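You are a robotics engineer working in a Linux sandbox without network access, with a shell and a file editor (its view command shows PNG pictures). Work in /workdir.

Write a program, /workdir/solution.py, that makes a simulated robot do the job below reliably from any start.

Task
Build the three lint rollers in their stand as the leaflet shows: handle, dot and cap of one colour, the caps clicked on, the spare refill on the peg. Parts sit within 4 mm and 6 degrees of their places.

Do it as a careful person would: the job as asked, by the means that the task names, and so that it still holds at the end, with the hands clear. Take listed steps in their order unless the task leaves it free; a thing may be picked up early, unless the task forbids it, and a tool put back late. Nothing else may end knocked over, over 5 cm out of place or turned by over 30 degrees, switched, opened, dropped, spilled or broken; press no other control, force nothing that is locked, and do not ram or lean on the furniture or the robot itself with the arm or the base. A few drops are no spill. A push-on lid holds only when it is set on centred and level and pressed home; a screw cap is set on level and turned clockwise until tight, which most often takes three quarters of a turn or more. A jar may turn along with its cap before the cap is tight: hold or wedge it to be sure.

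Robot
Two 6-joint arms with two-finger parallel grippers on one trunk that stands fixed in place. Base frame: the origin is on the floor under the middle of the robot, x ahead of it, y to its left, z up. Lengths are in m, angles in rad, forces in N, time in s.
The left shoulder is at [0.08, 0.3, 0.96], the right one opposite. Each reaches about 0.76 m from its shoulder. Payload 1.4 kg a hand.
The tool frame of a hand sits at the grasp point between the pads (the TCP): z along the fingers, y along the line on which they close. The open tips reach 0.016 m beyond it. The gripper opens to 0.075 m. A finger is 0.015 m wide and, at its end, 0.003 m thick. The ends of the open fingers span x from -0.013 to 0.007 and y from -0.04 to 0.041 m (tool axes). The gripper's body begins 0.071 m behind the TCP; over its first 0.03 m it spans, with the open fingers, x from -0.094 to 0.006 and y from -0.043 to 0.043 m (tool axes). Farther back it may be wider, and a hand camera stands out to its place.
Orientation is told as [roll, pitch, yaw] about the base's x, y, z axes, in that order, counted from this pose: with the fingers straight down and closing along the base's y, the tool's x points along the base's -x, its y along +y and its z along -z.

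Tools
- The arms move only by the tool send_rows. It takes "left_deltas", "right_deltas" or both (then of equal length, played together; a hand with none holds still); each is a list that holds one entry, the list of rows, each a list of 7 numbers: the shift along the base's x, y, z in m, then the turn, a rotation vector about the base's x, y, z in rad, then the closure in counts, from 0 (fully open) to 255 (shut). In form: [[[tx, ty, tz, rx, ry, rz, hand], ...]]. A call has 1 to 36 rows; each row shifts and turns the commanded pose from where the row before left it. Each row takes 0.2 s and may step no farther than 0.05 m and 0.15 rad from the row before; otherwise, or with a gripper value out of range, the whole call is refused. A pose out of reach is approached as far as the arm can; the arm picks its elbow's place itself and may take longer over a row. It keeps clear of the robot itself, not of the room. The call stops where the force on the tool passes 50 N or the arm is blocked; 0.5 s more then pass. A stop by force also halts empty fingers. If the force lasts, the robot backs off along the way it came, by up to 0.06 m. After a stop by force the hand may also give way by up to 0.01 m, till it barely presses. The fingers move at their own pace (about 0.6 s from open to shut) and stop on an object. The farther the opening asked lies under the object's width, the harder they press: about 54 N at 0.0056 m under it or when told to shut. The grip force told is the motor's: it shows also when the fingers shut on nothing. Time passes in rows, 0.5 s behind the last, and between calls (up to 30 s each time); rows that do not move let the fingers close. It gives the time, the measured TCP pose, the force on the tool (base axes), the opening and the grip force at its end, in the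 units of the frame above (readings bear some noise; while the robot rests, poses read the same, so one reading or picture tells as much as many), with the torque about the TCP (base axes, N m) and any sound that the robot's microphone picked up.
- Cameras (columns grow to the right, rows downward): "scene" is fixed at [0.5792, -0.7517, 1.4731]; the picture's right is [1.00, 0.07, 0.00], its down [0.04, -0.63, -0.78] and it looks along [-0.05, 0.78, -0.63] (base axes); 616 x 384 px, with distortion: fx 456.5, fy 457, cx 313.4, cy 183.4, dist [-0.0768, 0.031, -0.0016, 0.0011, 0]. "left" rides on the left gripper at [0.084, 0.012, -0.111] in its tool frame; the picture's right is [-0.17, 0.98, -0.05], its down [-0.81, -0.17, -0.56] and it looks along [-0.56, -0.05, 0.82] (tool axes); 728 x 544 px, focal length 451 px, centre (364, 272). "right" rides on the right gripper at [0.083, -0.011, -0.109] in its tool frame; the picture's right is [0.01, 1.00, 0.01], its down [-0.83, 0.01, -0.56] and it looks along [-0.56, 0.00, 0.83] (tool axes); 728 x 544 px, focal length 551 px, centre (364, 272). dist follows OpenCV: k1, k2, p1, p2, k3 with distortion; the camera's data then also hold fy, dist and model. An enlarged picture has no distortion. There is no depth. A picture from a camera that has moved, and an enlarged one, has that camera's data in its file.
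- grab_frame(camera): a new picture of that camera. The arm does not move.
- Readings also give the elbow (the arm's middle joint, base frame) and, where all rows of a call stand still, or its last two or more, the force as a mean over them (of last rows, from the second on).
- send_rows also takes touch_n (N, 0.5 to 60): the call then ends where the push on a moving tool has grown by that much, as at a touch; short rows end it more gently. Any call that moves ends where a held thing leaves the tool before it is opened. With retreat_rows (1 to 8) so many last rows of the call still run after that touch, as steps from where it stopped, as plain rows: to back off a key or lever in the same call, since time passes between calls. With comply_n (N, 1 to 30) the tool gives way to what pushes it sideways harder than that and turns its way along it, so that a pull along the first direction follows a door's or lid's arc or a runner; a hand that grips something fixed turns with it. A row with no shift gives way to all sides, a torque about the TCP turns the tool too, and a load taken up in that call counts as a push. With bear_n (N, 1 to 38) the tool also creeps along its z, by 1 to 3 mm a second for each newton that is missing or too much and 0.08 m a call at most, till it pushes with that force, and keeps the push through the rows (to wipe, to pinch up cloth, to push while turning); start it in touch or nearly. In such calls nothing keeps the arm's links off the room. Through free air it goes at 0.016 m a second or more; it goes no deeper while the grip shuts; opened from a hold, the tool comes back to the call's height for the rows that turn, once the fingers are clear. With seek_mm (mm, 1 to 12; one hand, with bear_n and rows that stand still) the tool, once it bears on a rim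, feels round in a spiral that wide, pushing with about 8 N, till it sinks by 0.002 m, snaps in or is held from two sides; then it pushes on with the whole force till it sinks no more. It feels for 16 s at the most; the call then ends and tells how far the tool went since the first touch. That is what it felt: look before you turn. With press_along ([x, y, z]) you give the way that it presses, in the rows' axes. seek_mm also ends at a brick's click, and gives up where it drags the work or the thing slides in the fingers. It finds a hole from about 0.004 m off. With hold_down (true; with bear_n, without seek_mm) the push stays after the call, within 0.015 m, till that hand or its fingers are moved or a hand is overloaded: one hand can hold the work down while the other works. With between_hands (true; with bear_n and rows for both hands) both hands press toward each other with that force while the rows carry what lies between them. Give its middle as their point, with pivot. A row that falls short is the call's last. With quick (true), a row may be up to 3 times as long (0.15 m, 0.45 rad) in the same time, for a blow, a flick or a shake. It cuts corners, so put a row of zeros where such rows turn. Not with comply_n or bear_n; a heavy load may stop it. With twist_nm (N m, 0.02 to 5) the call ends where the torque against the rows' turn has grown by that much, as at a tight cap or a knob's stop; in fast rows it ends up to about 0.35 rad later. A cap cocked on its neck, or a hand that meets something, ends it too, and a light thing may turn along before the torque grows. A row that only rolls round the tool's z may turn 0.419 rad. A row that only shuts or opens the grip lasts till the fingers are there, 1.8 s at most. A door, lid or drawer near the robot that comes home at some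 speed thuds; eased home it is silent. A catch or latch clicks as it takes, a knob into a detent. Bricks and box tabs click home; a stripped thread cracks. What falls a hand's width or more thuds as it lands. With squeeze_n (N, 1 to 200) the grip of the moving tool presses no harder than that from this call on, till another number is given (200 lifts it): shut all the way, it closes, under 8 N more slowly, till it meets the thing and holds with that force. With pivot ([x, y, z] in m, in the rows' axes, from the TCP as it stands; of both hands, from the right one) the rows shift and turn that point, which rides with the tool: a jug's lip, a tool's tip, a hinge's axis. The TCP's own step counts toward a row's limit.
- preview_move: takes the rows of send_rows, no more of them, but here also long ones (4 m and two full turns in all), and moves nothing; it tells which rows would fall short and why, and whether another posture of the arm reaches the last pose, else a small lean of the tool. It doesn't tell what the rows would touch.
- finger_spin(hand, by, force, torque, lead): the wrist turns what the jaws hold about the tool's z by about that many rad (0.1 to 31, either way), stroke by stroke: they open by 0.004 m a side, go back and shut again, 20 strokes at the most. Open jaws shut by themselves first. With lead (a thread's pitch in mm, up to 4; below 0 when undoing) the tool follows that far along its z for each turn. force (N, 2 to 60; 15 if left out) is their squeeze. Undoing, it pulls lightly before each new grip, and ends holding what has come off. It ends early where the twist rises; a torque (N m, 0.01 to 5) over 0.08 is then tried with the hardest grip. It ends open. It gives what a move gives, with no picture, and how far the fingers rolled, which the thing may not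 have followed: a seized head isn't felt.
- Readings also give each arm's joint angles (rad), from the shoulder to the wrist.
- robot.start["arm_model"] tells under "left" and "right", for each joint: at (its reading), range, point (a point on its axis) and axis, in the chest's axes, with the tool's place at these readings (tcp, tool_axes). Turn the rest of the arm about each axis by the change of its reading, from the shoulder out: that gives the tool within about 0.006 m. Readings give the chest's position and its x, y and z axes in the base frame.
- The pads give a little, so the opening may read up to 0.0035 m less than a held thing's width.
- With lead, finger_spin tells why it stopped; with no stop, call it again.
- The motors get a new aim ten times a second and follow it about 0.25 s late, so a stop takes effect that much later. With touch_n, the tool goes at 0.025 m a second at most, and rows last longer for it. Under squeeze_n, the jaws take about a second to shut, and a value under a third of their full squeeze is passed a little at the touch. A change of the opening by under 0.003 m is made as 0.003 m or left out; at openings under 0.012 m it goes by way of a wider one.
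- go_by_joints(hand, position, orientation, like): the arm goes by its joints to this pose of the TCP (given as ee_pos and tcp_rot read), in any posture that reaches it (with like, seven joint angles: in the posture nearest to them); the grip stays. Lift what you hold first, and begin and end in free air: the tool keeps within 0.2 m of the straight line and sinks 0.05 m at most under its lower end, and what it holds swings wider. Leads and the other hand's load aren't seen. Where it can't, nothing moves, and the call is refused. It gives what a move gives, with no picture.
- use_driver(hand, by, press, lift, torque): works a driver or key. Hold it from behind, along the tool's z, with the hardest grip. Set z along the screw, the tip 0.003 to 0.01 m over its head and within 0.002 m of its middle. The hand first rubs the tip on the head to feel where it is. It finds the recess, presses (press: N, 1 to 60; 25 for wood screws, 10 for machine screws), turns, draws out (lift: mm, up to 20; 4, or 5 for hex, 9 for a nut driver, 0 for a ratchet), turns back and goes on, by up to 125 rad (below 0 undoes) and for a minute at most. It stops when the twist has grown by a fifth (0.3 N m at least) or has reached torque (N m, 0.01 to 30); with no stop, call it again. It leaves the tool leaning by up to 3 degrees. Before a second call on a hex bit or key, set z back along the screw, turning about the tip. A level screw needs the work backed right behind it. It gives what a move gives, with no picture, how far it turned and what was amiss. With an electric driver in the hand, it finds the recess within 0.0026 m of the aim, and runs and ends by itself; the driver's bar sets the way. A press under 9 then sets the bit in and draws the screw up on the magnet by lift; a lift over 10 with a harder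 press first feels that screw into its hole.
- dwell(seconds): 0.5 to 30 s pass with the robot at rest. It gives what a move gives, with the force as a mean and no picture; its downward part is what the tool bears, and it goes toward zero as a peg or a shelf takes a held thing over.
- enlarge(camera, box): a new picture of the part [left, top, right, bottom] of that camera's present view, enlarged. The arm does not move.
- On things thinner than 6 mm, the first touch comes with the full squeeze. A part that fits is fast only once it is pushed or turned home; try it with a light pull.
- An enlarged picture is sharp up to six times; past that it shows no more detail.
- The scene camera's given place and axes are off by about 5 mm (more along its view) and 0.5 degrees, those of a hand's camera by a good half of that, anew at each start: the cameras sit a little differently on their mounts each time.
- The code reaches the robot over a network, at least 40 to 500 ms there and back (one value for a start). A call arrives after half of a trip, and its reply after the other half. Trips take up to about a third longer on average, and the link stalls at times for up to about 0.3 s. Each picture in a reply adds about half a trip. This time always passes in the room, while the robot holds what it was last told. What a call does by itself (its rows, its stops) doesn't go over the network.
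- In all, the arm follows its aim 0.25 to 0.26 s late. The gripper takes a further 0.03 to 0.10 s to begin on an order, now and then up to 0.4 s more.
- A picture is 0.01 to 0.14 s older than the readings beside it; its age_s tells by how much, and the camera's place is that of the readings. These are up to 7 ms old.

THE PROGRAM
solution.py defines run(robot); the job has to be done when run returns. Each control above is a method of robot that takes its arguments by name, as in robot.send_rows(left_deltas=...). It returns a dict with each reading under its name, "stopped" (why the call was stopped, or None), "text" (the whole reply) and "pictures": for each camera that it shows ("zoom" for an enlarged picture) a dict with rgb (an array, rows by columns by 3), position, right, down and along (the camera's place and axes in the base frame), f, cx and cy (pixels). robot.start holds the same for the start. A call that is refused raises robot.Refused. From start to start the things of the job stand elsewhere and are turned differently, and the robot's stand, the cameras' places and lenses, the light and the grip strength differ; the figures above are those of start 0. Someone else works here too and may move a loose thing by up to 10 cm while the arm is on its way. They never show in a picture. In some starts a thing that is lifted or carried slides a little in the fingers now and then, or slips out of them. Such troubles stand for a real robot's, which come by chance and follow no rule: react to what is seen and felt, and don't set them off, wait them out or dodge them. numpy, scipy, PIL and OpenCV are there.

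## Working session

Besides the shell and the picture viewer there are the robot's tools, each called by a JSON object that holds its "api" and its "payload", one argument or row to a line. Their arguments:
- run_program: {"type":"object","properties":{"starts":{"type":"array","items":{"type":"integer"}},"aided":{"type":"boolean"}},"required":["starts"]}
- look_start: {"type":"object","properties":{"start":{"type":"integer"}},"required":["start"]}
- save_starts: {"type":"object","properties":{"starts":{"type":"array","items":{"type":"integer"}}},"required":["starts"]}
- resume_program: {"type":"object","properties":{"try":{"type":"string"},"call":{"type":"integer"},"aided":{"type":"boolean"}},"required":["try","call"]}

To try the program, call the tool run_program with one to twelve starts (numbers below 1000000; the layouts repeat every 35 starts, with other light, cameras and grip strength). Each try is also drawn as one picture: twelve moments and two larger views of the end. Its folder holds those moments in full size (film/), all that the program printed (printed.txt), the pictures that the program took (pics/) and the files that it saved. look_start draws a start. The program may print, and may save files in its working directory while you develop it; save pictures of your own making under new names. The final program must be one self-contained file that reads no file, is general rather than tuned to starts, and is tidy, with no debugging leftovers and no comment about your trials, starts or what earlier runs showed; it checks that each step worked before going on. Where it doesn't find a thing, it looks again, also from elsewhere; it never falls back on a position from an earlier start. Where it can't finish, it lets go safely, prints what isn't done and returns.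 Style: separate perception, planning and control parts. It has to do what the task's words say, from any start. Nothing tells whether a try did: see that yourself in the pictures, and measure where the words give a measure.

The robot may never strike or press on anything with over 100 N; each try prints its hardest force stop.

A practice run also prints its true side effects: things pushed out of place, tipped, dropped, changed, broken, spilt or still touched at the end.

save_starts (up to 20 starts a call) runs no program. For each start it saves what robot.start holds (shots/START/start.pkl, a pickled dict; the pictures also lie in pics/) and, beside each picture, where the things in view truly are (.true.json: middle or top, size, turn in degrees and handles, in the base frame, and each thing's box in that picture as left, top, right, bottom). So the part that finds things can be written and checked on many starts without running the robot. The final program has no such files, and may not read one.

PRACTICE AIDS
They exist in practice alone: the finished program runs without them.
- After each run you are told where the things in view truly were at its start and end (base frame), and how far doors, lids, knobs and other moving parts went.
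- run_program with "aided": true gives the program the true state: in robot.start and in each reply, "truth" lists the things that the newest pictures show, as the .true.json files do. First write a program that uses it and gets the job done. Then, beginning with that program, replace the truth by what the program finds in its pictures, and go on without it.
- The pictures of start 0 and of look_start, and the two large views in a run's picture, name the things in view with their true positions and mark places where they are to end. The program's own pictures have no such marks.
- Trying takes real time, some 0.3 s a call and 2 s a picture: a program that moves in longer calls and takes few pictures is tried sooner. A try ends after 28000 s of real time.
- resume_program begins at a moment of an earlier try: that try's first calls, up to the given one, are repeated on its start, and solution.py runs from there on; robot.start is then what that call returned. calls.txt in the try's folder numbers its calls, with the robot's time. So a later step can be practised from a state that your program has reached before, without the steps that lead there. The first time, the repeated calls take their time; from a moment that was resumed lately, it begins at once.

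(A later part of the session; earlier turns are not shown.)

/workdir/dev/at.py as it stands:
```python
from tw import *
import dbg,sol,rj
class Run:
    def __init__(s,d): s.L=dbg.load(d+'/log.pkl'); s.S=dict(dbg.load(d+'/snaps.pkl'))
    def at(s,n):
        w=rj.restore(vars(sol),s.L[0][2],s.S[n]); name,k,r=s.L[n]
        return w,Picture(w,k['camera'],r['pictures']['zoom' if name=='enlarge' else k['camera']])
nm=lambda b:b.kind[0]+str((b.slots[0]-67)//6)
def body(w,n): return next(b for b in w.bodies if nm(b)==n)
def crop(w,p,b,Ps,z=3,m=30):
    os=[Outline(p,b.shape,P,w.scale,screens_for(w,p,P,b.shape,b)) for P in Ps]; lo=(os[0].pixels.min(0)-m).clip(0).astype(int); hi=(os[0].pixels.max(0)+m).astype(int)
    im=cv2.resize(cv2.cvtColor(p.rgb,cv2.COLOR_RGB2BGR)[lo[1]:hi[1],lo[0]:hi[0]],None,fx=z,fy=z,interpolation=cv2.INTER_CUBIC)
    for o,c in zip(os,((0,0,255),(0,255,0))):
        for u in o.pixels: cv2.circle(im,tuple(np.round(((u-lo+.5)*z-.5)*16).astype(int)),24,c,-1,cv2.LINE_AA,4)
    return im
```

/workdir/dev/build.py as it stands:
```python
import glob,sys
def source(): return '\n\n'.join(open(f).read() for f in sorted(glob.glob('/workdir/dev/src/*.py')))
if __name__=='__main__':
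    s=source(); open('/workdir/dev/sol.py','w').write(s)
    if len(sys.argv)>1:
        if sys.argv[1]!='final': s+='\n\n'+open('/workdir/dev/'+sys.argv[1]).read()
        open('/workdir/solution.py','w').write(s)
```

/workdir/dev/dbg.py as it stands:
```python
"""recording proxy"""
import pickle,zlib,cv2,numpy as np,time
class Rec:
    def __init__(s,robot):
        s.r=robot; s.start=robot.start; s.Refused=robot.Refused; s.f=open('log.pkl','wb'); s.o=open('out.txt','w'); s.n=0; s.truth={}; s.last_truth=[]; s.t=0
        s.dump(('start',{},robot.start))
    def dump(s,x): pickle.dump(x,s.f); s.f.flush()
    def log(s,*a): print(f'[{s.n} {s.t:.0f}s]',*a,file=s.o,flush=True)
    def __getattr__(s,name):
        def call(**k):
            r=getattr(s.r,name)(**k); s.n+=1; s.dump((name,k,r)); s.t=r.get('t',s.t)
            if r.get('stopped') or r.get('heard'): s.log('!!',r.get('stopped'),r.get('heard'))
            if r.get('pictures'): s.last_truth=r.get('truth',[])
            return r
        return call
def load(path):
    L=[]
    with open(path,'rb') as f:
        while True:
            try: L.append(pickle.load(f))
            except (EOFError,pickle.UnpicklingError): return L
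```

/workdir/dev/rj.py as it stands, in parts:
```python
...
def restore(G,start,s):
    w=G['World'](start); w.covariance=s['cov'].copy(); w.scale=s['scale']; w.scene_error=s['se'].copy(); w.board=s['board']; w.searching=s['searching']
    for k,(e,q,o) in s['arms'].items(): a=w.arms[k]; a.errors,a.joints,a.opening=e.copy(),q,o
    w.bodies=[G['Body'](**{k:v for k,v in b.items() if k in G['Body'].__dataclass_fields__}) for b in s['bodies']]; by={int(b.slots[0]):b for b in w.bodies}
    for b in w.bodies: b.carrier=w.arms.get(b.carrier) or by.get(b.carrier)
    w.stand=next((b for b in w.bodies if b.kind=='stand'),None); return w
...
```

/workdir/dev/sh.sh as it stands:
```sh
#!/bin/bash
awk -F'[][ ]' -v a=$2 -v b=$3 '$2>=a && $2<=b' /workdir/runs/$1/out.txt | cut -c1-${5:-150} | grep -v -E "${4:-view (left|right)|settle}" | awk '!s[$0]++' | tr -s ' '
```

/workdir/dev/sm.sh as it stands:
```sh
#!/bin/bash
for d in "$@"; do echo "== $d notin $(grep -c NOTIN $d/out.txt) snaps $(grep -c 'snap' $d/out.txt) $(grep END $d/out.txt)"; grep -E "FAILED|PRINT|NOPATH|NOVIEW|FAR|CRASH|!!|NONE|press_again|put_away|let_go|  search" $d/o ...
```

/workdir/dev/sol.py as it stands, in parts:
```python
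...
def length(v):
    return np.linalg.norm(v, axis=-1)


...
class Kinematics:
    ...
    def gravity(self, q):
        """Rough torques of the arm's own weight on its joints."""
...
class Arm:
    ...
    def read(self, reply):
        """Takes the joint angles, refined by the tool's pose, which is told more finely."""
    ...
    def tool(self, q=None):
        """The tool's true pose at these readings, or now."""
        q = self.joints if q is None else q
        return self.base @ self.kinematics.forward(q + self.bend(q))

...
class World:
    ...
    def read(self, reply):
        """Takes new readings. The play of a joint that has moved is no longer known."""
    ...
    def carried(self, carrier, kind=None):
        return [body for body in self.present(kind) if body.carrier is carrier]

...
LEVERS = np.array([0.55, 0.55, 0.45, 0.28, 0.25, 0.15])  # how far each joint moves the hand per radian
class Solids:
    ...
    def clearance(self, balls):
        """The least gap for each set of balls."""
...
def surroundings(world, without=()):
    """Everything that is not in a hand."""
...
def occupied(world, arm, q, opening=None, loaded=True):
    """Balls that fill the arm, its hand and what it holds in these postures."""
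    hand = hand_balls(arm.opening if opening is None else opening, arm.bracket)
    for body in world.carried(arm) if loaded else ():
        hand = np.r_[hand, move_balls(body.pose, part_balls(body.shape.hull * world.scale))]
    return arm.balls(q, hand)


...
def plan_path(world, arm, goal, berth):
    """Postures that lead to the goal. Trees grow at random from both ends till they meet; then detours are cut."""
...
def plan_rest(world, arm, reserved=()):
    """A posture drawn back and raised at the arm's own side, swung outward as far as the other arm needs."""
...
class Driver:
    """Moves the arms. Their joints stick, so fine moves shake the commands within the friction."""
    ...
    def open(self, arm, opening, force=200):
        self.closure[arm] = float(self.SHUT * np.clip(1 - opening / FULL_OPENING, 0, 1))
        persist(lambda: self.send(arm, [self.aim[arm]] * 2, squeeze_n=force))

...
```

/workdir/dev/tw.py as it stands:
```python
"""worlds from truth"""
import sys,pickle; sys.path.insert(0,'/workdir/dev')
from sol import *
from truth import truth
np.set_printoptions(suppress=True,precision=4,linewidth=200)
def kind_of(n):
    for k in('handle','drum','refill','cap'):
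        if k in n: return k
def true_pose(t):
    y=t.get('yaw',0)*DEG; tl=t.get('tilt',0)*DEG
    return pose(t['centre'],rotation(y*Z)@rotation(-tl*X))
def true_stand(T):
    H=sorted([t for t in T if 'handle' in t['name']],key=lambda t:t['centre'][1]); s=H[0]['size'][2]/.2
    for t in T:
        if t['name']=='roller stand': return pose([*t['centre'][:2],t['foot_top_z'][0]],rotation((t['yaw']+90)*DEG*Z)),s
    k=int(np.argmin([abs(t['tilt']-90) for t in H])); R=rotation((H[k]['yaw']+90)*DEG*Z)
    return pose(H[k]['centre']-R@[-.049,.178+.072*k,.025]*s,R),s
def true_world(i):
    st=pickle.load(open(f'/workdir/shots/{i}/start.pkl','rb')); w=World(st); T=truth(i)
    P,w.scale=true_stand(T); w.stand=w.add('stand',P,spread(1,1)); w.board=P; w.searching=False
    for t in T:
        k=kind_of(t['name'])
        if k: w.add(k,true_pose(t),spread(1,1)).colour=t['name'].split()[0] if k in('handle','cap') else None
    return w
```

{"api": "run_program", "payload": {
  "starts": [27,29,55,56,57,58,60,62],
  "aided": true
}}

```text
start 27: the program ran to its end; ended at 1377 s after 459 calls; force stops 0; side effects: none; picture: runs/023_start27/film.png
truly, at the start (base frame, m): orange roller handle middle [0.432, 0.111, 0.769], turned -93.0 degrees; roller drum middle [0.346, -0.334, 0.792], turned 101.0 degrees; lint refill middle [0.562, -0.298, 0.792], turned 54.0 degrees; teal roller handle middle [0.436, 0.184, 0.769], turned -93.0 degrees; roller drum middle [0.466, -0.28, 0.792], turned -121.0 degrees; lint refill middle [0.406, -0.37, 0.792], turned -63.0 degrees; blue roller handle middle [0.44, 0.256, 0.769], turned -93.0 degrees; roller drum middle [0.526, -0.405, 0.792], turned -174.0 degrees; lint refill middle [0.374, -0.259, 0.792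], turned -99.0 degrees; lint refill middle [0.466, -0.384, 0.792], turned 117.0 degrees; orange end cap middle [0.325, -0.133, 0.751], turned -35.0 degrees; teal end cap middle [0.378, -0.047, 0.751], turned 39.0 degrees; blue end cap middle [0.332, 0.054, 0.751], turned 168.0 degrees; folded blue t-shirt middle [0.456, -0.571, 0.767]; folded blue t-shirt middle [0.449, -0.567, 0.747]; roller parts board middle [0.443, -0.068, 0.753], turned -93.0 degrees
truly, at the end (base frame, m): orange roller handle middle [0.482, 0.031, 0.856], turned -76.0 degrees; lint refill middle [0.478, -0.036, 0.9], turned 84.0 degrees; teal roller handle middle [0.478, -0.036, 0.856], turned -107.0 degrees; lint refill middle [0.47, -0.171, 0.804], turned -49.0 degrees; blue roller handle middle [0.474, -0.104, 0.856], turned -125.0 degrees; lint refill middle [0.481, 0.031, 0.9], turned -78.0 degrees; lint refill middle [0.473, -0.105, 0.9], turned 135.0 degrees; orange end cap middle [0.482, 0.031, 0.957], turned -19.0 degrees; teal end cap middle [0.478, -0.036, 0.957], turned 46.0 degrees; blue end cap middle [0.474, -0.104, 0.957], turned 153.0 degrees; label middle [0.479, 0.416, 0.813], turned -93.0 degrees; label feeder middle [0.534, 0.413, 0.775], turned -93.0 degrees; roller stand middle [0.472, -0.07, 0.771], turned -93.0 degrees; folded blue t-shirt middle [0.456, -0.571, 0.767]; roller parts board middle [0.443, -0.068, 0.753], turned -93.0 degrees; folded blue t-shirt middle [0.449, -0.567, 0.747]

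start 29: the program ran to its end; ended at 1366 s after 483 calls; force stops 0; side effects: none; picture: runs/023_start29/film.png
truly, at the start (base frame, m): orange roller handle middle [0.421, 0.083, 0.778], turned -96.0 degrees; roller drum middle [0.448, -0.412, 0.801], turned 32.0 degrees; lint refill middle [0.281, -0.417, 0.801], turned -34.0 degrees; teal roller handle middle [0.428, 0.152, 0.778], turned -96.0 degrees; roller drum middle [0.281, -0.333, 0.801], turned 140.0 degrees; lint refill middle [0.348, -0.411, 0.801], turned 69.0 degrees; blue roller handle middle [0.435, 0.229, 0.776], turned -90.0 degrees; roller drum middle [0.382, -0.279, 0.801], turned -56.0 degrees; lint refill middle [0.328, -0.354, 0.801], turned 108.0 degrees; lint refill middle [0.517, -0.371, 0.801], turned -11.0 degrees; orange end cap middle [0.303, -0.228, 0.762], turned 81.0 degrees; teal end cap middle [0.312, -0.081, 0.762], turned -21.0 degrees; blue end cap middle [0.339, 0.025, 0.762], turned -138.0 degrees; folded blue t-shirt middle [0.393, -0.602, 0.778]; folded blue t-shirt middle [0.386, -0.597, 0.758]; label middle [0.483, 0.39, 0.824], turned -96.0 degrees
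truly, at the end (base frame, m): orange roller handle middle [0.466, 0.003, 0.863], turned -82.0 degrees; lint refill middle [0.445, -0.192, 0.812], turned -55.0 degrees; teal roller handle middle [0.459, -0.062, 0.863], turned -104.0 degrees; lint refill middle [0.452, -0.128, 0.905], turned 54.0 degrees; blue roller handle middle [0.453, -0.127, 0.863], turned -131.0 degrees; lint refill middle [0.461, -0.062, 0.905], turned -163.0 degrees; lint refill middle [0.465, 0.003, 0.905], turned 54.0 degrees; orange end cap middle [0.466, 0.003, 0.961], turned 110.0 degrees; teal end cap middle [0.459, -0.062, 0.961], turned -44.0 degrees; blue end cap middle [0.453, -0.127, 0.961], turned -153.0 degrees; label middle [0.483, 0.39, 0.824], turned -96.0 degrees; label feeder middle [0.538, 0.385, 0.786], turned -96.0 degrees; roller stand middle [0.451, -0.094, 0.78], turned -96.0 degrees; roller parts board middle [0.423, -0.091, 0.763], turned -96.0 degrees; folded blue t-shirt middle [0.393, -0.602, 0.778]; folded blue t-shirt middle [0.386, -0.597, 0.758]

start 55: the program ran to its end; ended at 1369 s after 488 calls; force stops 0; side effects: none; picture: runs/023_start55/film.png
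truly, at the start (base frame, m): orange roller handle middle [0.519, 0.264, 0.773], turned -93.0 degrees; roller drum middle [0.402, -0.316, 0.797], turned 122.0 degrees; lint refill middle [0.43, -0.229, 0.797], turned 17.0 degrees; teal roller handle middle [0.515, 0.19, 0.773], turned -93.0 degrees; roller drum middle [0.542, -0.248, 0.797], turned 91.0 degrees; lint refill middle [0.6, -0.178, 0.797], turned -125.0 degrees; blue roller handle middle [0.522, 0.338, 0.773], turned -93.0 degrees; roller drum middle [0.638, -0.228, 0.797], turned -73.0 degrees; lint refill middle [0.569, -0.327, 0.797], turned -142.0 degrees; lint refill middle [0.681, -0.366, 0.794], turned -5.0 degrees; orange end cap middle [0.457, 0.01, 0.756], turned -64.0 degrees; teal end cap middle [0.42, 0.097, 0.756], turned 171.0 degrees; blue end cap middle [0.428, -0.145, 0.756], turned 0.0 degrees; folded blue t-shirt middle [0.52, -0.482, 0.771]; folded blue t-shirt middle [0.515, -0.476, 0.751]; roller parts board middle [0.526, 0.006, 0.758], turned -93.0 degrees
truly, at the end (base frame, m): orange roller handle middle [0.564, 0.109, 0.863], turned -75.0 degrees; lint refill middle [0.564, 0.109, 0.908], turned 53.0 degrees; teal roller handle middle [0.56, 0.04, 0.863], turned -70.0 degrees; lint refill middle [0.561, 0.04, 0.908], turned -104.0 degrees; blue roller handle middle [0.557, -0.029, 0.863], turned -89.0 degrees; lint refill middle [0.555, -0.098, 0.809], turned -97.0 degrees; lint refill middle [0.556, -0.028, 0.908], turned 17.0 degrees; orange end cap middle [0.564, 0.109, 0.966], turned -57.0 degrees; teal end cap middle [0.56, 0.04, 0.966], turned 133.0 degrees; blue end cap middle [0.557, -0.029, 0.966], turned 14.0 degrees; label middle [0.561, 0.49, 0.817],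 turned -93.0 degrees; folded blue t-shirt middle [0.52, -0.482, 0.771]; folded blue t-shirt middle [0.515, -0.476, 0.751]; label feeder middle [0.616, 0.487, 0.779], turned -93.0 degrees

start 56: the program ran to its end; ended at 1716 s after 532 calls; force stops 0; side effects: none; picture: runs/023_start56/film.png
truly, at the start (base frame, m): orange roller handle middle [0.47, 0.131, 0.773], turned -101.0 degrees; roller drum middle [0.543, -0.413, 0.798], turned -118.0 degrees; lint refill middle [0.322, -0.309, 0.798], turned -95.0 degrees; teal roller handle middle [0.46, 0.067, 0.775], turned -96.0 degrees; roller drum middle [0.601, -0.408, 0.793], turned 34.0 degrees; lint refill middle [0.523, -0.337, 0.798], turned -76.0 degrees; blue roller handle middle [0.475, 0.211, 0.775], turned -96.0 degrees; roller drum middle [0.43, -0.286, 0.798], turned -51.0 degrees; lint refill middle [0.299, -0.428, 0.798], turned 133.0 degrees; lint refill middle [0.45, -0.429, 0.798], turned -166.0 degrees; orange end cap middle [0.385, -0.047, 0.758], turned -54.0 degrees; teal end cap middle [0.573, -0.216, 0.758], turned 154.0 degrees; blue end cap middle [0.387, -0.116, 0.758], turned -86.0 degrees; folded blue t-shirt middle [0.414, -0.597, 0.774]; folded blue t-shirt middle [0.408, -0.591, 0.754]; roller parts board middle [0.461, -0.113, 0.76], turned -96.0 degrees
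truly, at the end (base frame, m): orange roller handle middle [0.506, -0.015, 0.862], turned -79.0 degrees; lint refill middle [0.505, -0.015, 0.907], turned -65.0 degrees; teal roller handle middle [0.498, -0.083, 0.862], turned -112.0 degrees; lint refill middle [0.485, -0.217, 0.81], turned 164.0 degrees; blue roller handle middle [0.491, -0.15, 0.862], turned -128.0 degrees; lint refill middle [0.492, -0.15, 0.907], turned -110.0 degrees; lint refill middle [0.498, -0.082, 0.907], turned -73.0 degrees; orange end cap middle [0.506, -0.015, 0.964], turned -32.0 degrees; teal end cap middle [0.498, -0.083, 0.964], turned 169.0 degrees; blue end cap middle [0.491, -0.15, 0.964], turned -71.0 degrees; label middle [0.523, 0.368, 0.82], turned -96.0 degrees; label feeder middle [0.578, 0.362, 0.782], turned -96.0 degrees; roller stand middle [0.49, -0.116, 0.777], turned -96.0 degrees; roller parts board middle [0.461, -0.113, 0.76], turned -96.0 degrees; folded blue t-shirt middle [0.414, -0.597, 0.774]; folded blue t-shirt middle [0.408, -0.591, 0.754]

start 57: the program ran to its end; ended at 1468 s after 508 calls; force stops 0; side effects: none; picture: runs/023_start57/film.png
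truly, at the start (base frame, m): orange roller handle middle [0.426, 0.222, 0.769], turned -87.0 degrees; roller drum middle [0.513, -0.326, 0.793], turned -54.0 degrees; lint refill middle [0.37, -0.32, 0.793], turned 56.0 degrees; teal roller handle middle [0.43, 0.147, 0.769], turned -87.0 degrees; roller drum middle [0.612, -0.271, 0.793], turned -149.0 degrees; lint refill middle [0.467, -0.368, 0.793], turned 139.0 degrees; blue roller handle middle [0.421, 0.297, 0.769], turned -87.0 degrees; roller drum middle [0.483, -0.271, 0.793], turned 113.0 degrees; lint refill middle [0.362, -0.385, 0.793], turned 104.0 degrees; lint refill middle [0.587, -0.384, 0.793], turned 109.0 degrees; orange end cap middle [0.403, -0.015, 0.751], turned -4.0 degrees; teal end cap middle [0.337, -0.108, 0.751], turned 73.0 degrees; blue end cap middle [0.353, 0.041, 0.751], turned -90.0 degrees; folded blue t-shirt middle [0.507, -0.522, 0.766]; folded blue t-shirt middle [0.501, -0.516, 0.747]; label middle [0.444, 0.449, 0.813], turned -87.0 degrees
truly, at the end (base frame, m): orange roller handle middle [0.49, 0.071, 0.859], turned -76.0 degrees; lint refill middle [0.493, 0.001, 0.905], turned 88.0 degrees; teal roller handle middle [0.494, 0.001, 0.859], turned -75.0 degrees; lint refill middle [0.498, -0.068, 0.905], turned -148.0 degrees; blue roller handle middle [0.498, -0.068, 0.859], turned -127.0 degrees; lint refill middle [0.502, -0.137, 0.805], turned 47.0 degrees; lint refill middle [0.489, 0.07, 0.905], turned -174.0 degrees; orange end cap middle [0.49, 0.07, 0.964], turned 4.0 degrees; teal end cap middle [0.494, 0.001, 0.964], turned 81.0 degrees; blue end cap middle [0.498, -0.068, 0.964], turned -105.0 degrees; label middle [0.444, 0.449, 0.813], turned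 -87.0 degrees; label feeder middle [0.499, 0.452, 0.775], turned -87.0 degrees; folded blue t-shirt middle [0.507, -0.522, 0.766]; folded blue t-shirt middle [0.501, -0.516, 0.747]

start 58: the program ran to its end; ended at 1766 s after 534 calls; force stops 0; side effects: none; picture: runs/023_start58/film.png
truly, at the start (base frame, m): orange roller handle middle [0.465, 0.283, 0.759], turned -96.0 degrees; roller drum middle [0.539, -0.287, 0.782], turned 33.0 degrees; lint refill middle [0.306, -0.306, 0.782], turned -9.0 degrees; teal roller handle middle [0.45, 0.146, 0.759], turned -96.0 degrees; roller drum middle [0.653, -0.226, 0.748], turned 94.0 degrees; lint refill middle [0.375, -0.262, 0.782], turned 27.0 degrees; blue roller handle middle [0.457, 0.214, 0.759], turned -96.0 degrees; roller drum middle [0.498, -0.35, 0.782], turned 54.0 degrees; lint refill middle [0.461, -0.269, 0.782], turned 8.0 degrees; lint refill middle [0.583, -0.402, 0.776], turned -79.0 degrees; orange end cap middle [0.352, -0.151, 0.743], turned -119.0 degrees; teal end cap middle [0.406, 0.057, 0.743], turned -158.0 degrees; blue end cap middle [0.384, -0.027, 0.743], turned -48.0 degrees; folded blue t-shirt middle [0.375, -0.513, 0.759]; folded blue t-shirt middle [0.372, -0.505, 0.74]; roller parts board middle [0.451, -0.027, 0.745], turned -96.0 degrees
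truly, at the end (base frame, m): orange roller handle middle [0.494, 0.066, 0.843], turned -85.0 degrees; lint refill middle [0.48, -0.062, 0.885], turned 14.0 degrees; teal roller handle middle [0.487, 0.002, 0.843], turned -88.0 degrees; lint refill middle [0.487, 0.002, 0.885], turned 49.0 degrees; blue roller handle middle [0.48, -0.062, 0.843], turned -114.0 degrees; lint refill middle [0.473, -0.127, 0.793], turned 120.0 degrees; lint refill middle [0.494, 0.066, 0.885], turned -27.0 degrees; orange end cap middle [0.494, 0.066, 0.94], turned -97.0 degrees; teal end cap middle [0.487, 0.002, 0.94], turned -157.0 degrees; blue end cap middle [0.48, -0.062, 0.94], turned -55.0 degrees; label middle [0.513, 0.455, 0.806], turned -96.0 degrees; folded blue t-shirt middle [0.375, -0.513, 0.759]; folded blue t-shirt middle [0.372, -0.505, 0.74]; label feeder middle [0.568, 0.449, 0.768], turned -96.0 degrees

start 60: the program ran to its end; ended at 1449 s after 498 calls; force stops 0; side effects: none; picture: runs/023_start60/film.png
truly, at the start (base frame, m): orange roller handle middle [0.414, 0.199, 0.766], turned -87.0 degrees; roller drum middle [0.498, -0.357, 0.789], turned 14.0 degrees; lint refill middle [0.328, -0.378, 0.789], turned -124.0 degrees; teal roller handle middle [0.409, 0.269, 0.766], turned -87.0 degrees; roller drum middle [0.581, -0.262, 0.789], turned 1.0 degrees; lint refill middle [0.408, -0.368, 0.789], turned 15.0 degrees; blue roller handle middle [0.418, 0.129, 0.766], turned -87.0 degrees; roller drum middle [0.364, -0.249, 0.789], turned -61.0 degrees; lint refill middle [0.443, -0.257, 0.789], turned 79.0 degrees; lint refill middle [0.639, -0.39, 0.783], turned 175.0 degrees; orange end cap middle [0.345, -0.066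, 0.75], turned -82.0 degrees; teal end cap middle [0.384, -0.139, 0.75], turned -108.0 degrees; blue end cap middle [0.388, 0.023, 0.75], turned 173.0 degrees; label middle [0.429, 0.444, 0.812], turned -87.0 degrees; folded blue t-shirt middle [0.448, -0.537, 0.766]; folded blue t-shirt middle [0.441, -0.534, 0.746]
truly, at the end (base frame, m): orange roller handle middle [0.474, 0.058, 0.85], turned -78.0 degrees; lint refill middle [0.485, -0.136, 0.8], turned -102.0 degrees; teal roller handle middle [0.478, -0.007, 0.85], turned -122.0 degrees; lint refill middle [0.481, -0.072, 0.893], turned 120.0 degrees; blue roller handle middle [0.482, -0.072, 0.85], turned -98.0 degrees; lint refill middle [0.478, -0.005, 0.893], turned 100.0 degrees; lint refill middle [0.474, 0.06, 0.893], turned -130.0 degrees; orange end cap middle [0.474, 0.058, 0.948], turned -118.0 degrees; teal end cap middle [0.478, -0.007, 0.948], turned -93.0 degrees; blue end cap middle [0.482, -0.072, 0.948], turned 165.0 degrees; label middle [0.429, 0.444, 0.812], turned -87.0 degrees; label feeder middle [0.484, 0.447, 0.774], turned -87.0 degrees; folded blue t-shirt middle [0.448, -0.537, 0.766]; folded blue t-shirt middle [0.441, -0.534, 0.746]; roller stand middle [0.475, -0.039, 0.768], turned -87.0 degrees; roller parts board middle [0.448, -0.041, 0.752], turned -87.0 degrees

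start 62: the program ran to its end; ended at 1471 s after 463 calls; force stops 0; side effects: none; picture: runs/023_start62/film.png
truly, at the start (base frame, m): orange roller handle middle [0.432, 0.111, 0.769], turned -93.0 degrees; roller drum middle [0.346, -0.334, 0.792], turned 101.0 degrees; lint refill middle [0.562, -0.298, 0.792], turned 54.0 degrees; teal roller handle middle [0.436, 0.184, 0.769], turned -93.0 degrees; roller drum middle [0.466, -0.28, 0.792], turned -121.0 degrees; lint refill middle [0.406, -0.37, 0.792], turned -63.0 degrees; blue roller handle middle [0.44, 0.256, 0.769], turned -93.0 degrees; roller drum middle [0.526, -0.405, 0.792], turned -174.0 degrees; lint refill middle [0.374, -0.259, 0.792], turned -99.0 degrees; lint refill middle [0.466, -0.384, 0.792], turned 117.0 degrees; orange end cap middle [0.325, -0.133, 0.751], turned -35.0 degrees; teal end cap middle [0.378, -0.047, 0.751], turned 39.0 degrees; blue end cap middle [0.332, 0.054, 0.751], turned 168.0 degrees; roller parts board middle [0.443, -0.068, 0.753], turned -93.0 degrees; roller stand middle [0.471, -0.07, 0.771], turned -93.0 degrees; label middle [0.479, 0.416, 0.813], turned -93.0 degrees
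truly, at the end (base frame, m): orange roller handle middle [0.482, 0.031, 0.856], turned -77.0 degrees; lint refill middle [0.479, -0.037, 0.9], turned 88.0 degrees; teal roller handle middle [0.478, -0.036, 0.856], turned -107.0 degrees; lint refill middle [0.472, -0.171, 0.804], turned -23.0 degrees; blue roller handle middle [0.475, -0.104, 0.856], turned -131.0 degrees; lint refill middle [0.483, 0.031, 0.9], turned -77.0 degrees; lint refill middle [0.474, -0.104, 0.9], turned 140.0 degrees; orange end cap middle [0.482, 0.031, 0.957], turned -21.0 degrees; teal end cap middle [0.478, -0.036, 0.957], turned 55.0 degrees; blue end cap middle [0.475, -0.104, 0.957], turned 153.0 degrees; label middle [0.479, 0.416, 0.813], turned -93.0 degrees; label feeder middle [0.534, 0.413, 0.775], turned -93.0 degrees; roller stand middle [0.472, -0.07, 0.771], turned -93.0 degrees; roller parts board middle [0.443, -0.068, 0.753], turned -93.0 degrees; folded blue t-shirt middle [0.456, -0.571, 0.767]
```

```bash
cd /workdir; dev/sm.sh runs/023_*; cat > solution.py <<'E'
def run(robot):
    s=robot.start
    for k in ('t','left_ee_pos','left_joint angles','right_ee_pos','right_joint angles'): print(k,s.get(k))
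    r=robot.grab_frame(camera='scene')
    for t in r['truth']:
        if 'stand' in t['name'] or 'handle' in t['name']: print(t['name'],t['centre'])
E
```

```text
== runs/023_start27 notin 0 snaps 3 [459 1376s] END real 2236 cpu 143 done 13 MB 255
== runs/023_start29 notin 0 snaps 3 [483 1366s] END real 2272 cpu 156 done 13 MB 252
== runs/023_start55 notin 2 snaps 3 [488 1369s] END real 2440 cpu 128 done 13 MB 275
[132 391s] !! STAND BELIEF MOVED 2 [0.008 0.064 0.    0.    0.    0.152]
[160 468s] PRINT the right handle: the handle has slid in the fingers
[164 485s]     travel left 3 [-10.1  11.5 -46.3] FAR
[171 503s] PRINT the right handle: a stand is no longer where it was
== runs/023_start56 notin 0 snaps 3 [532 1716s] END real 2599 cpu 195 done 13 MB 278
[270 880s] !! STAND BELIEF MOVED 7 [-0.005 -0.031  0.     0.     0.     0.288]
[289 949s] !! None thud
[305 997s]   search 
[364 1217s] PRINT the middle refill: a stand is no longer where it was
== runs/023_start57 notin 0 snaps 3 [508 1468s] END real 2191 cpu 169 done 13 MB 238
[275 793s]   NOPATH left [ 1.114  0.896  1.189 -0.256  1.544  0.005]
[428 1218s] !! STAND BELIEF MOVED 12 [-0.025 -0.057  0.     0.     0.     0.205]
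[462 1324s] PRINT the spare refill: a stand is no longer where it was
[462 1324s]   search 
== runs/023_start58 notin 0 snaps 3 [534 1766s] END real 2581 cpu 227 done 13 MB 279
[197 644s] !! STAND BELIEF MOVED 4 [ 0.023  0.086  0.     0.     0.    -0.216]
[213 705s] PRINT the right arm stopped (row 4 (row 4: the arm would meet the robot's body; short by 0.007 m and 0.105 rad))
[215 710s] PRINT the middle drum: a drum is no longer where it was
[224 743s] PRINT the middle drum: a stand is no longer where it was
[224 743s]   search 
[341 1144s]   NOPATH left [ 1.088  0.761  1.297 -0.038  1.627  0.109]
== runs/023_start60 notin 0 snaps 3 [498 1449s] END real 2288 cpu 147 done 13 MB 262
[101 310s] !! STAND BELIEF MOVED 1 [0.027 0.025 0.    0.    0.    0.027]
[108 336s] PRINT the middle handle: the seat is not seen where it was
[120 372s] PRINT the middle handle: a stand is no longer where it was
[354 1055s] PRINT the left cap: a cap is no longer where it was
[354 1055s]   search 
== runs/023_start62 notin 0 snaps 3 [463 1470s] END real 2384 cpu 140 done 13 MB 265
[392 1246s] !! STAND BELIEF MOVED 11 [-0.064 -0.052  0.     0.     0.     0.168]
[398 1269s] PRINT the right cap: the seat is not seen where it was
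[407 1295s] PRINT the right cap: a stand is no longer where it was
```

{"api": "resume_program", "payload": {
  "try": "022_start27",
  "call": 162,
  "aided": true
}}

```text
start 27: the program ran to its end; ended at 511 s after 1 calls; force stops 0; side effects: drum is still touched; picture: runs/024_start27/film.png
truly, at the start (base frame, m): orange roller handle middle [0.432, 0.111, 0.769], turned -93.0 degrees; roller drum middle [0.346, -0.334, 0.792], turned 101.0 degrees; lint refill middle [0.562, -0.298, 0.792], turned 54.0 degrees; teal roller handle middle [0.436, 0.184, 0.769], turned -93.0 degrees; roller drum middle [0.466, -0.28, 0.792], turned -121.0 degrees; lint refill middle [0.406, -0.37, 0.792], turned -63.0 degrees; blue roller handle middle [0.44, 0.256, 0.769], turned -93.0 degrees; roller drum middle [0.526, -0.405, 0.792], turned -174.0 degrees; lint refill middle [0.374, -0.259, 0.792], turned -99.0 degrees; lint refill middle [0.466, -0.384, 0.792], turned 117.0 degrees; orange end cap middle [0.325, -0.133, 0.751], turned -35.0 degrees; teal end cap middle [0.378, -0.047, 0.751], turned 39.0 degrees; blue end cap middle [0.332, 0.054, 0.751], turned 168.0 degrees; folded blue t-shirt middle [0.456, -0.571, 0.767]; folded blue t-shirt middle [0.449, -0.567, 0.747]; roller parts board middle [0.443, -0.068, 0.753], turned -93.0 degrees
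truly, at the end (base frame, m): orange roller handle middle [0.491, 0.111, 0.856], turned -62.0 degrees; roller drum middle [0.354, -0.284, 0.792], turned 102.0 degrees; lint refill middle [0.57, -0.245, 0.792], turned 55.0 degrees; teal roller handle middle [0.501, 0.045, 0.856], turned -82.0 degrees; roller drum middle [0.466, -0.281, 0.9], turned -122.0 degrees; lint refill middle [0.415, -0.319, 0.792], turned -63.0 degrees; blue roller handle middle [0.511, -0.022, 0.856], turned -104.0 degrees; lint refill middle [0.381, -0.208, 0.792], turned -98.0 degrees; lint refill middle [0.475, -0.332, 0.792], turned 118.0 degrees; orange end cap middle [0.331, -0.083, 0.751], turned -35.0 degrees; teal end cap middle [0.383, 0.003, 0.751], turned 40.0 degrees; blue end cap middle [0.336, 0.103, 0.751], turned 168.0 degrees; folded blue t-shirt middle [0.456, -0.571, 0.767]; label middle [0.479, 0.416, 0.813], turned -93.0 degrees; roller parts board middle [0.448, -0.016, 0.753], turned -92.0 degrees; folded blue t-shirt middle [0.449, -0.567, 0.747]
t 510.1
left_ee_pos [0.3477, 0.2862, 1.0803]
left_joint angles [0.052, -0.164, 0.0, 1.602, 1.206, 1.587, 0.033]
right_ee_pos [0.4631, -0.2851, 0.9315]
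right_joint angles [-0.18, 0.326, 0.0, 1.726, 0.808, 0.805, -1.157]
orange roller handle [0.491, 0.111, 0.856]
teal roller handle [0.501, 0.045, 0.856]
blue roller handle [0.511, -0.022, 0.856]
```

{"api": "resume_program", "payload": {
  "try": "022_start27",
  "call": 160,
  "aided": true
}}

```text
start 27: the program ran to its end; ended at 501 s after 1 calls; force stops 0; side effects: drum is still touched; picture: runs/025_start27/film.png
truly, at the start (base frame, m): orange roller handle middle [0.432, 0.111, 0.769], turned -93.0 degrees; roller drum middle [0.346, -0.334, 0.792], turned 101.0 degrees; lint refill middle [0.562, -0.298, 0.792], turned 54.0 degrees; teal roller handle middle [0.436, 0.184, 0.769], turned -93.0 degrees; roller drum middle [0.466, -0.28, 0.792], turned -121.0 degrees; lint refill middle [0.406, -0.37, 0.792], turned -63.0 degrees; blue roller handle middle [0.44, 0.256, 0.769], turned -93.0 degrees; roller drum middle [0.526, -0.405, 0.792], turned -174.0 degrees; lint refill middle [0.374, -0.259, 0.792], turned -99.0 degrees; lint refill middle [0.466, -0.384, 0.792], turned 117.0 degrees; orange end cap middle [0.325, -0.133, 0.751], turned -35.0 degrees; teal end cap middle [0.378, -0.047, 0.751], turned 39.0 degrees; blue end cap middle [0.332, 0.054, 0.751], turned 168.0 degrees; folded blue t-shirt middle [0.456, -0.571, 0.767]; folded blue t-shirt middle [0.449, -0.567, 0.747]; roller parts board middle [0.443, -0.068, 0.753], turned -93.0 degrees
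truly, at the end (base frame, m): orange roller handle middle [0.481, 0.032, 0.856], turned -78.0 degrees; roller drum middle [0.346, -0.334, 0.792], turned 101.0 degrees; lint refill middle [0.562, -0.298, 0.792], turned 54.0 degrees; teal roller handle middle [0.478, -0.036, 0.856], turned -96.0 degrees; roller drum middle [0.466, -0.281, 0.9], turned -122.0 degrees; lint refill middle [0.405, -0.37, 0.792], turned -63.0 degrees; blue roller handle middle [0.474, -0.104, 0.856], turned -111.0 degrees; roller drum middle [0.526, -0.405, 0.792], turned -174.0 degrees; lint refill middle [0.374, -0.259, 0.792], turned -99.0 degrees; lint refill middle [0.466, -0.384, 0.792], turned 117.0 degrees; orange end cap middle [0.325, -0.133, 0.751], turned -35.0 degrees; teal end cap middle [0.378, -0.047, 0.751], turned 39.0 degrees; blue end cap middle [0.332, 0.054, 0.751], turned 168.0 degrees; roller stand middle [0.471, -0.07, 0.771], turned -93.0 degrees; roller parts board middle [0.443, -0.068, 0.753], turned -93.0 degrees; folded blue t-shirt middle [0.456, -0.571, 0.767]
t 500.3
left_ee_pos [0.482, -0.1007, 0.9517]
left_joint angles [0.918, 0.618, 0.0, 1.888, -0.848, 2.161, 0.012]
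right_ee_pos [0.463, -0.2851, 0.9315]
right_joint angles [-0.18, 0.326, 0.0, 1.726, 0.808, 0.805, -1.157]
orange roller handle [0.481, 0.032, 0.856]
teal roller handle [0.478, -0.036, 0.856]
blue roller handle [0.474, -0.104, 0.856]
roller stand [0.471, -0.07, 0.771]
```

```bash
cd /workdir; dev/sh.sh 023_start27 140 166 'offset|settle' 140 | head -50; ls runs/024_start27/film
```

```text
[140 451s] pic left h9 h10
[140 451s] line_up 
[140 451s] view right head 12 elev 30 d 0.36
[141 459s] travel right 1 [0.5 0.9 0.2]
[142 459s] pic right s0 h8 h9 h10 r1 r2 d5 err [-1.1 0.3]
[143 463s] slide [ 0.2 -0.4 0.7] F [-0.6, 0.3, -0.6]
[144 463s] pic right s0 h8 h9 h10 r1 r2 d5 err [-1.5 -0.5]
[144 463s] view right head 60 elev 30 d 0.36
[145 471s] travel right 1 [-2.1 -0.6 0.1]
[146 471s] pic right s0 h8 h9 h10 r1 r2 d5 c11 c12 c13 err [-1.3 -0.5]
[148 478s] slide [ 0.9 -0.8 2. ] F [0.1, 0.2, -1.1]
[149 482s] slide [ 1.9 -1.8 6.8] F [-0.4, 0.7, 1.1]
[150 485s] slide [ 2.8 -2.9 8.4] F [-0.1, 0.4, -0.5]
[150 485s] enter ok 0.0 0.0
[151 488s] slide [-0.4 0.4 1.7] F [-1.1, 0.7, 0.4]
[153 494s] slide [ 0.9 -0.2 -3.3] F [0.2, -0.6, -1.5]
[154 494s] pic right s0 h8 h9 h10 r1 r2 d5 c11 c12 c13
[154 494s] DONE the right handle
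[154 494s] FILL the left drum
[154 494s] plan d5 right cost 0.6 take 0.4 put 0.2 pitch 42 h 33 rel 0.002 GOAL
[156 504s] travel right 1 [1.3 0.7 0.5]
[158 504s] pic scene s0 h10 r1 r2 r3 r4 d5 d6 c11 c13
[158 504s] pic right s0 h8 h9 h10 r2 c11 c12
[158 504s] grasp 
[159 510s] slide [ 0.7 -0.5 1.2] F [0.6, -0.8, 1.1]
[160 510s] pic right s0 h10 r1 r2 d5 c11
[161 514s] slide [ 1.5 -0.7 -0.6] F [1.6, -0.8, 0.8]
[162 514s] pic right r4 d5
[163 516s] close 0.034 35.4
[164 521s] slide [-2.1 -1.1 -4. ] F [-1.2, 1.1, -0.9]
[165 521s] pic right s0 h8 h9 h10 r2 d5 c11 c12
[165 521s] plan d5 right cost 0.2 take None put 0.2 pitch 42 h 36 rel 0.002 GOAL
00_0s.png
01_25s.png
02_48s.png
03_73s.png
04_101s.png
05_125s.png
06_171s.png
07_231s.png
08_295s.png
09_367s.png
10_439s.png
11_511s.png
```

```bash
cd /workdir/dev; export OMP_NUM_THREADS=1 OPENBLAS_NUM_THREADS=1; python3 build.py final; cat > tg.py <<'E'
"""gaps at the start and end of travels"""
from at import *
import glob,re,collections
R=collections.defaultdict(list)
for d in sorted(sum((glob.glob(g) for g in sys.argv[1:]),[])):
    L=dbg.load(d+'/log.pkl'); S=dbg.load(d+'/snaps.pkl'); prev=0; seat='start'; last={}
    for line in open(d+'/out.txt'):
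        m=re.match(r'\[(\d+) \d+s\]\s+(\S+)\s*(.*)',line)
        if not m: continue
        n=int(m[1])
        if m[2]=='FILL': seat=m[3].split()[-1]
        if m[2]=='travel' and seat!='start':
            s=[x for k,x in S if abs(k)<=prev][-1]; w=rj.restore(vars(sol),L[0][2],s); a=w.arms[m[3].split()[0]]; w.searching=False; so=surroundings(w)
            i=max(k for k in range(prev+1) if isinstance(L[k][2],dict) and 'left_ee_pos' in L[k][2])
            for tag,k in(('from',i),('to',n)):
                a.read(L[k][2]); g=float(so.clearance(occupied(w,a,a.joints)))
                R[tag,last.get(a.side,'') if tag=='from' else seat,bool(w.carried(a))].append((round(g*1e3),d[-2:],n))
            last[a.side]=seat
        prev=n
for k,v in sorted(R.items()):
    g=np.array([x[0] for x in v]); print(k,len(g),'<5:',(g<5).sum(),'<10:',(g<10).sum(),'<15:',(g<15).sum(),'<22:',(g<22).sum(),sorted(v)[:3])
E
timeout 560 python3 tg.py '../runs/018_*' '../runs/023_start2*'
```

```text
('from', '', False) 26 <5: 0 <10: 0 <15: 0 <22: 0 [(30, '27', 62), (30, '27', 75), (30, '29', 63)]
('from', 'cap', False) 201 <5: 0 <10: 1 <15: 2 <22: 6 [(9, '37', 339), (13, '45', 339), (17, '45', 376)]
('from', 'cap', True) 46 <5: 3 <10: 7 <15: 10 <22: 18 [(-7, '48', 427), (-2, '48', 430), (-1, '40', 391)]
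('from', 'drum', False) 153 <5: 0 <10: 0 <15: 0 <22: 0 [(29, '35', 251), (30, '27', 170), (30, '27', 175)]
('from', 'drum', True) 47 <5: 3 <10: 4 <15: 4 <22: 8 [(-34, '44', 222), (-26, '37', 229), (-23, '52', 244)]
('from', 'handle', False) 154 <5: 0 <10: 9 <15: 19 <22: 24 [(7, '35', 92), (8, '29', 123), (8, '48', 92)]
('from', 'handle', True) 49 <5: 0 <10: 0 <15: 0 <22: 1 [(19, '39', 80), (23, '40', 82), (24, '38', 120)]
('from', 'refill', False) 259 <5: 0 <10: 1 <15: 3 <22: 8 [(9, '38', 584), (12, '35', 477), (13, '45', 471)]
('from', 'refill', True) 52 <5: 1 <10: 1 <15: 1 <22: 6 [(-37, '52', 483), (15, '40', 311), (17, '27', 308)]
('to', 'cap', False) 201 <5: 1 <10: 4 <15: 9 <22: 15 [(3, '37', 428), (8, '37', 331), (8, '44', 353)]
('to', 'cap', True) 46 <5: 1 <10: 1 <15: 1 <22: 2 [(-5, '48', 427), (20, '48', 430), (22, '39', 426)]
('to', 'drum', False) 153 <5: 1 <10: 1 <15: 2 <22: 2 [(3, '44', 210), (13, '52', 232), (25, '37', 219)]
('to', 'drum', True) 47 <5: 0 <10: 0 <15: 0 <22: 18 [(17, '35', 233), (19, '29', 249), (19, '39', 287)]
('to', 'handle', False) 154 <5: 0 <10: 0 <15: 0 <22: 0 [(24, '38', 109), (24, '48', 62), (25, '52', 63)]
('to', 'handle', True) 49 <5: 0 <10: 0 <15: 0 <22: 1 [(20, '44', 110), (28, '27', 139), (29, '53', 148)]
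('to', 'refill', False) 285 <5: 0 <10: 0 <15: 0 <22: 0 [(24, '35', 463), (24, '48', 302), (25, '52', 473)]
('to', 'refill', True) 52 <5: 0 <10: 0 <15: 4 <22: 51 [(11, '27', 250), (13, '29', 279), (14, '39', 394)]
```

```bash
cd /workdir/dev; export OMP_NUM_THREADS=1 OPENBLAS_NUM_THREADS=1; cat > t3.py <<'E'
from at import *
d='../runs/023_start27'
L=dbg.load(d+'/log.pkl'); S=dict(dbg.load(d+'/snaps.pkl'))
w=rj.restore(vars(sol),L[0][2],S[-165]); A=w.arms['left']; so=surroundings(w); print(A.joints,A.opening)
rnd=np.random.default_rng(0)
for t in range(4):
    A.joints=np.array([0.918,0.618,1.888,-0.848,2.161,0.012])+rnd.normal(0,.002,6)*(t>0)
    p=plan_path(w,A,plan_rest(w,A),.022); print(len(p))
    a,b=A.joints,p[0]; D=length((b-a)*LEVERS); q=a+np.outer(np.arange(0,.15,.005)/D,b-a)
    print(' plan',(so.clearance(occupied(w,A,q))*1e3).round().astype(int).tolist())
    half=np.array([4.5,2,8,7,6,7.5])*1e-3+Driver.FRICTION_BY_LOAD*abs(A.kinematics.gravity(a))
    ql=a+np.sign(b-a)*(abs(q-a)-half).clip(0)
    print(' lag ',(so.clearance(occupied(w,A,ql))*1e3).round().astype(int).tolist())
    print(' tcp',((A.tool(q[10])-A.tool(q[0]))[:3,3]*1e3).round(),((A.tool(ql[10])-A.tool(q[0]))[:3,3]*1e3).round())
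E
python3 t3.py
```

```text
[ 0.7665  0.5706  1.993  -0.9288  1.6152 -0.0083] 0.0228
2
 plan [9, 9, 9, 9, 9, 10, 11, 13, 14, 16, 17, 19, 20, 22, 24, 25, 27, 29, 30, 30, 30, 30, 30, 30, 30, 30, 30, 30, 30, 30]
 lag  [9, 8, 6, 4, 2, 1, 1, 2, 3, 4, 6, 7, 9, 11, 13, 15, 17, 19, 21, 23, 25, 27, 28, 29, 30, 30, 30, 30, 30, 30]
 tcp [13. 14. 14.] [11. 14.  3.]
1
 plan [7, 9, 8, 7, 7, 7, 7, 8, 8, 9, 10, 12, 13, 15, 17, 19, 19, 19, 20, 20, 21, 21, 22, 23, 24, 25, 27, 28, 30, 29]
 lag  [7, 7, 7, 5, 2, -1, -3, -3, -3, -2, 0, 2, 4, 7, 9, 11, 11, 10, 10, 10, 10, 11, 11, 12, 13, 15, 16, 18, 19, 20]
 tcp [15. 19.  7.] [13. 19. -4.]
1
 plan [9, 8, 7, 7, 7, 8, 9, 10, 10, 11, 13, 15, 16, 18, 20, 19, 20, 20, 21, 21, 22, 23, 24, 25, 26, 28, 29, 30, 30, 30]
 lag  [9, 8, 4, 1, -2, -3, -2, -2, 0, 1, 4, 6, 8, 10, 11, 11, 10, 10, 10, 11, 11, 12, 13, 14, 16, 17, 19, 21, 21, 20]
 tcp [15. 19.  7.] [13. 19. -4.]
2
 plan [7, 9, 8, 8, 8, 9, 10, 11, 13, 14, 15, 17, 19, 20, 22, 24, 26, 28, 30, 30, 30, 30, 30, 30, 30, 30, 30, 30, 30, 30]
 lag  [7, 7, 7, 4, 3, 1, 0, 0, 1, 3, 4, 6, 7, 9, 11, 13, 15, 17, 19, 22, 24, 25, 26, 27, 29, 30, 30, 30, 30, 30]
 tcp [13. 14. 14.] [11. 14.  3.]
```

```bash
cd /workdir; for a in "55 132 142" "56 270 284" "57 428 442" "58 197 210"; do set -- $a; echo == $1; dev/sh.sh 023_start$1 $2 $3 'offset|settle|view|travel|slide' 130 | head -12; done
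```

```text
== 55
[132 391s] pic left h9
[132 391s] !! STAND BELIEF MOVED 2 [0.008 0.064 0. 0. 0. 0.152]
[132 391s] plan h9 left cost 1.0 take None put 1.0 pitch -3 h 14 rel 0.01 GOAL
[135 403s] pic left h9
[135 403s] line_up 
[137 407s] pic right h8 h9 r3 c11 c13 MISS s0:0.28 h10:0.22
[139 411s] pic right h8 h9 r3 c11 c13 MISS s0:0.26 h10:0.31
[141 418s] pic right h8 h9 MISS s0:0.32
== 56
[270 880s] pic right r1
[270 880s] !! STAND BELIEF MOVED 7 [-0.005 -0.031 0. 0. 0. 0.288]
[270 880s] plan r1 right cost 3.3 take None put 3.3 pitch 42 h 35 rel 0.045 GOAL
[273 894s] pic right r1 MISS r3:0.25
[273 894s] line_up 
[275 903s] pic left r1 r2 d7 c11 MISS r3:0.24 d5:0.45 err [13. 31.6]
[277 907s] pic left r1 r2 d7 c11 MISS r3:0.15 d5:0.41 err [12.5 31.6]
[279 915s] pic left r1 r2 r4 MISS r3:0.33 err [12.4 31.6]
== 57
[428 1218s] pic right r4
[428 1218s] !! STAND BELIEF MOVED 12 [-0.025 -0.057 0. 0. 0. 0.205]
[428 1218s] plan r4 right cost 0.3 take None put 0.3 pitch 42 h 34 rel 0.002 GOAL
[431 1228s] pic right r4
[431 1228s] line_up 
[433 1235s] pic left r4 MISS r2:0.26 c11:0.18
[435 1238s] pic left r4 MISS r2:0.33 c11:0.24
[437 1244s] pic left r4 MISS r1:0.40
[441 1258s] enter ok 0.0 0.0
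== 58
[197 644s] pic right r1 r3 d5
[197 644s] !! STAND BELIEF MOVED 4 [ 0.023 0.086 0. 0. 0. -0.216]
[197 644s] plan d5 right cost 3.8 take None put 0.3 pitch 48 h 35 rel 0.0 TABLE
[197 644s] set_down 
[199 656s] pic right d5 MISS s0:0.17 d6:0.18 h8:0.20
[206 682s] is_there d5
[208 689s] pic left r1 r2 r4 d5 c12 c13 MISS s0:0.19 d7:0.35 h8:0.28 MOVED d5:4.3mm,0.5d
[208 689s] is_there d7
[210 696s] pic right r1 r2 r3 r4 c13 MISS d7:0.08
```

```bash
cd /workdir/dev; export OMP_NUM_THREADS=1 OPENBLAS_NUM_THREADS=1; cat > lu.py <<'E'
"""seen / missed among the things on the stand in line_up pictures; tint scatter"""
from at import *
import glob,re,collections
C=collections.defaultdict(collections.Counter); dev=[]; sep=[]
for d in sorted(sum((glob.glob(g) for g in sys.argv[1:]),[])):
    S=dict(dbg.load(d+'/snaps.pkl')); left=0
    for line in open(d+'/out.txt'):
        m=re.match(r'\[(\d+) \d+s\]\s+(\S+)\s*(.*)',line)
        if not m: continue
        if m[2]=='FILL': seat=' '.join(m[3].split()[-2:]) if 'spare' in m[3] else m[3].split()[-1]
        if m[2]=='line_up': left=3; row=[]
        if m[2]=='pic' and left:
            left-=1; on={b['kind'][0]+str((b['slots'][0]-67)//6) for b in S[int(m[1])]['bodies'] if b['kind']=='stand' or isinstance(b['carrier'],int)}
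            t=m[3].split('MOVED')[0].split('err')[0].split('MISS')+['']
            row.append((len(on&set(t[0].split())),len(on&{x.split(':')[0] for x in t[1].split()})))
            if not left:
                bad=any(s==0 or k for s,k in row); C[seat][' '.join(f'{s}/{k}' for s,k in row) if bad else 'ok']+=1
    B=S[max(S)]['bodies']
    for kind in('handle','cap'):
        T=[np.array(b['tints']) for b in B if b['kind']==kind]; M=[np.median(t,0) for t in T]
        for i,t in enumerate(T):
            dev+=list(length(t-M[i])); sep+=[x for j in range(len(M)) if j!=i for x in length(t-M[j])]
for k,v in C.items(): print(k,v.most_common(16))
print('same',np.percentile(dev,[50,90,99,99.7,100]),'other',np.percentile(sep,[0,.3,1,5,20,50]))
E
timeout 560 python3 lu.py '../runs/018_*' '../runs/023_start2*' '../runs/017_*'
```

```text
handle [('ok', 72)]
drum [('ok', 73)]
refill [('ok', 72)]
cap [('ok', 76), ('3/0 0/0 2/0', 1), ('8/0 6/1 5/0', 1)]
spare refill [('ok', 23)]
same [0.064  0.1677 0.2993 0.342  0.4963] other [0.1028 0.203  0.2162 0.2459 0.2876 0.7955]
```

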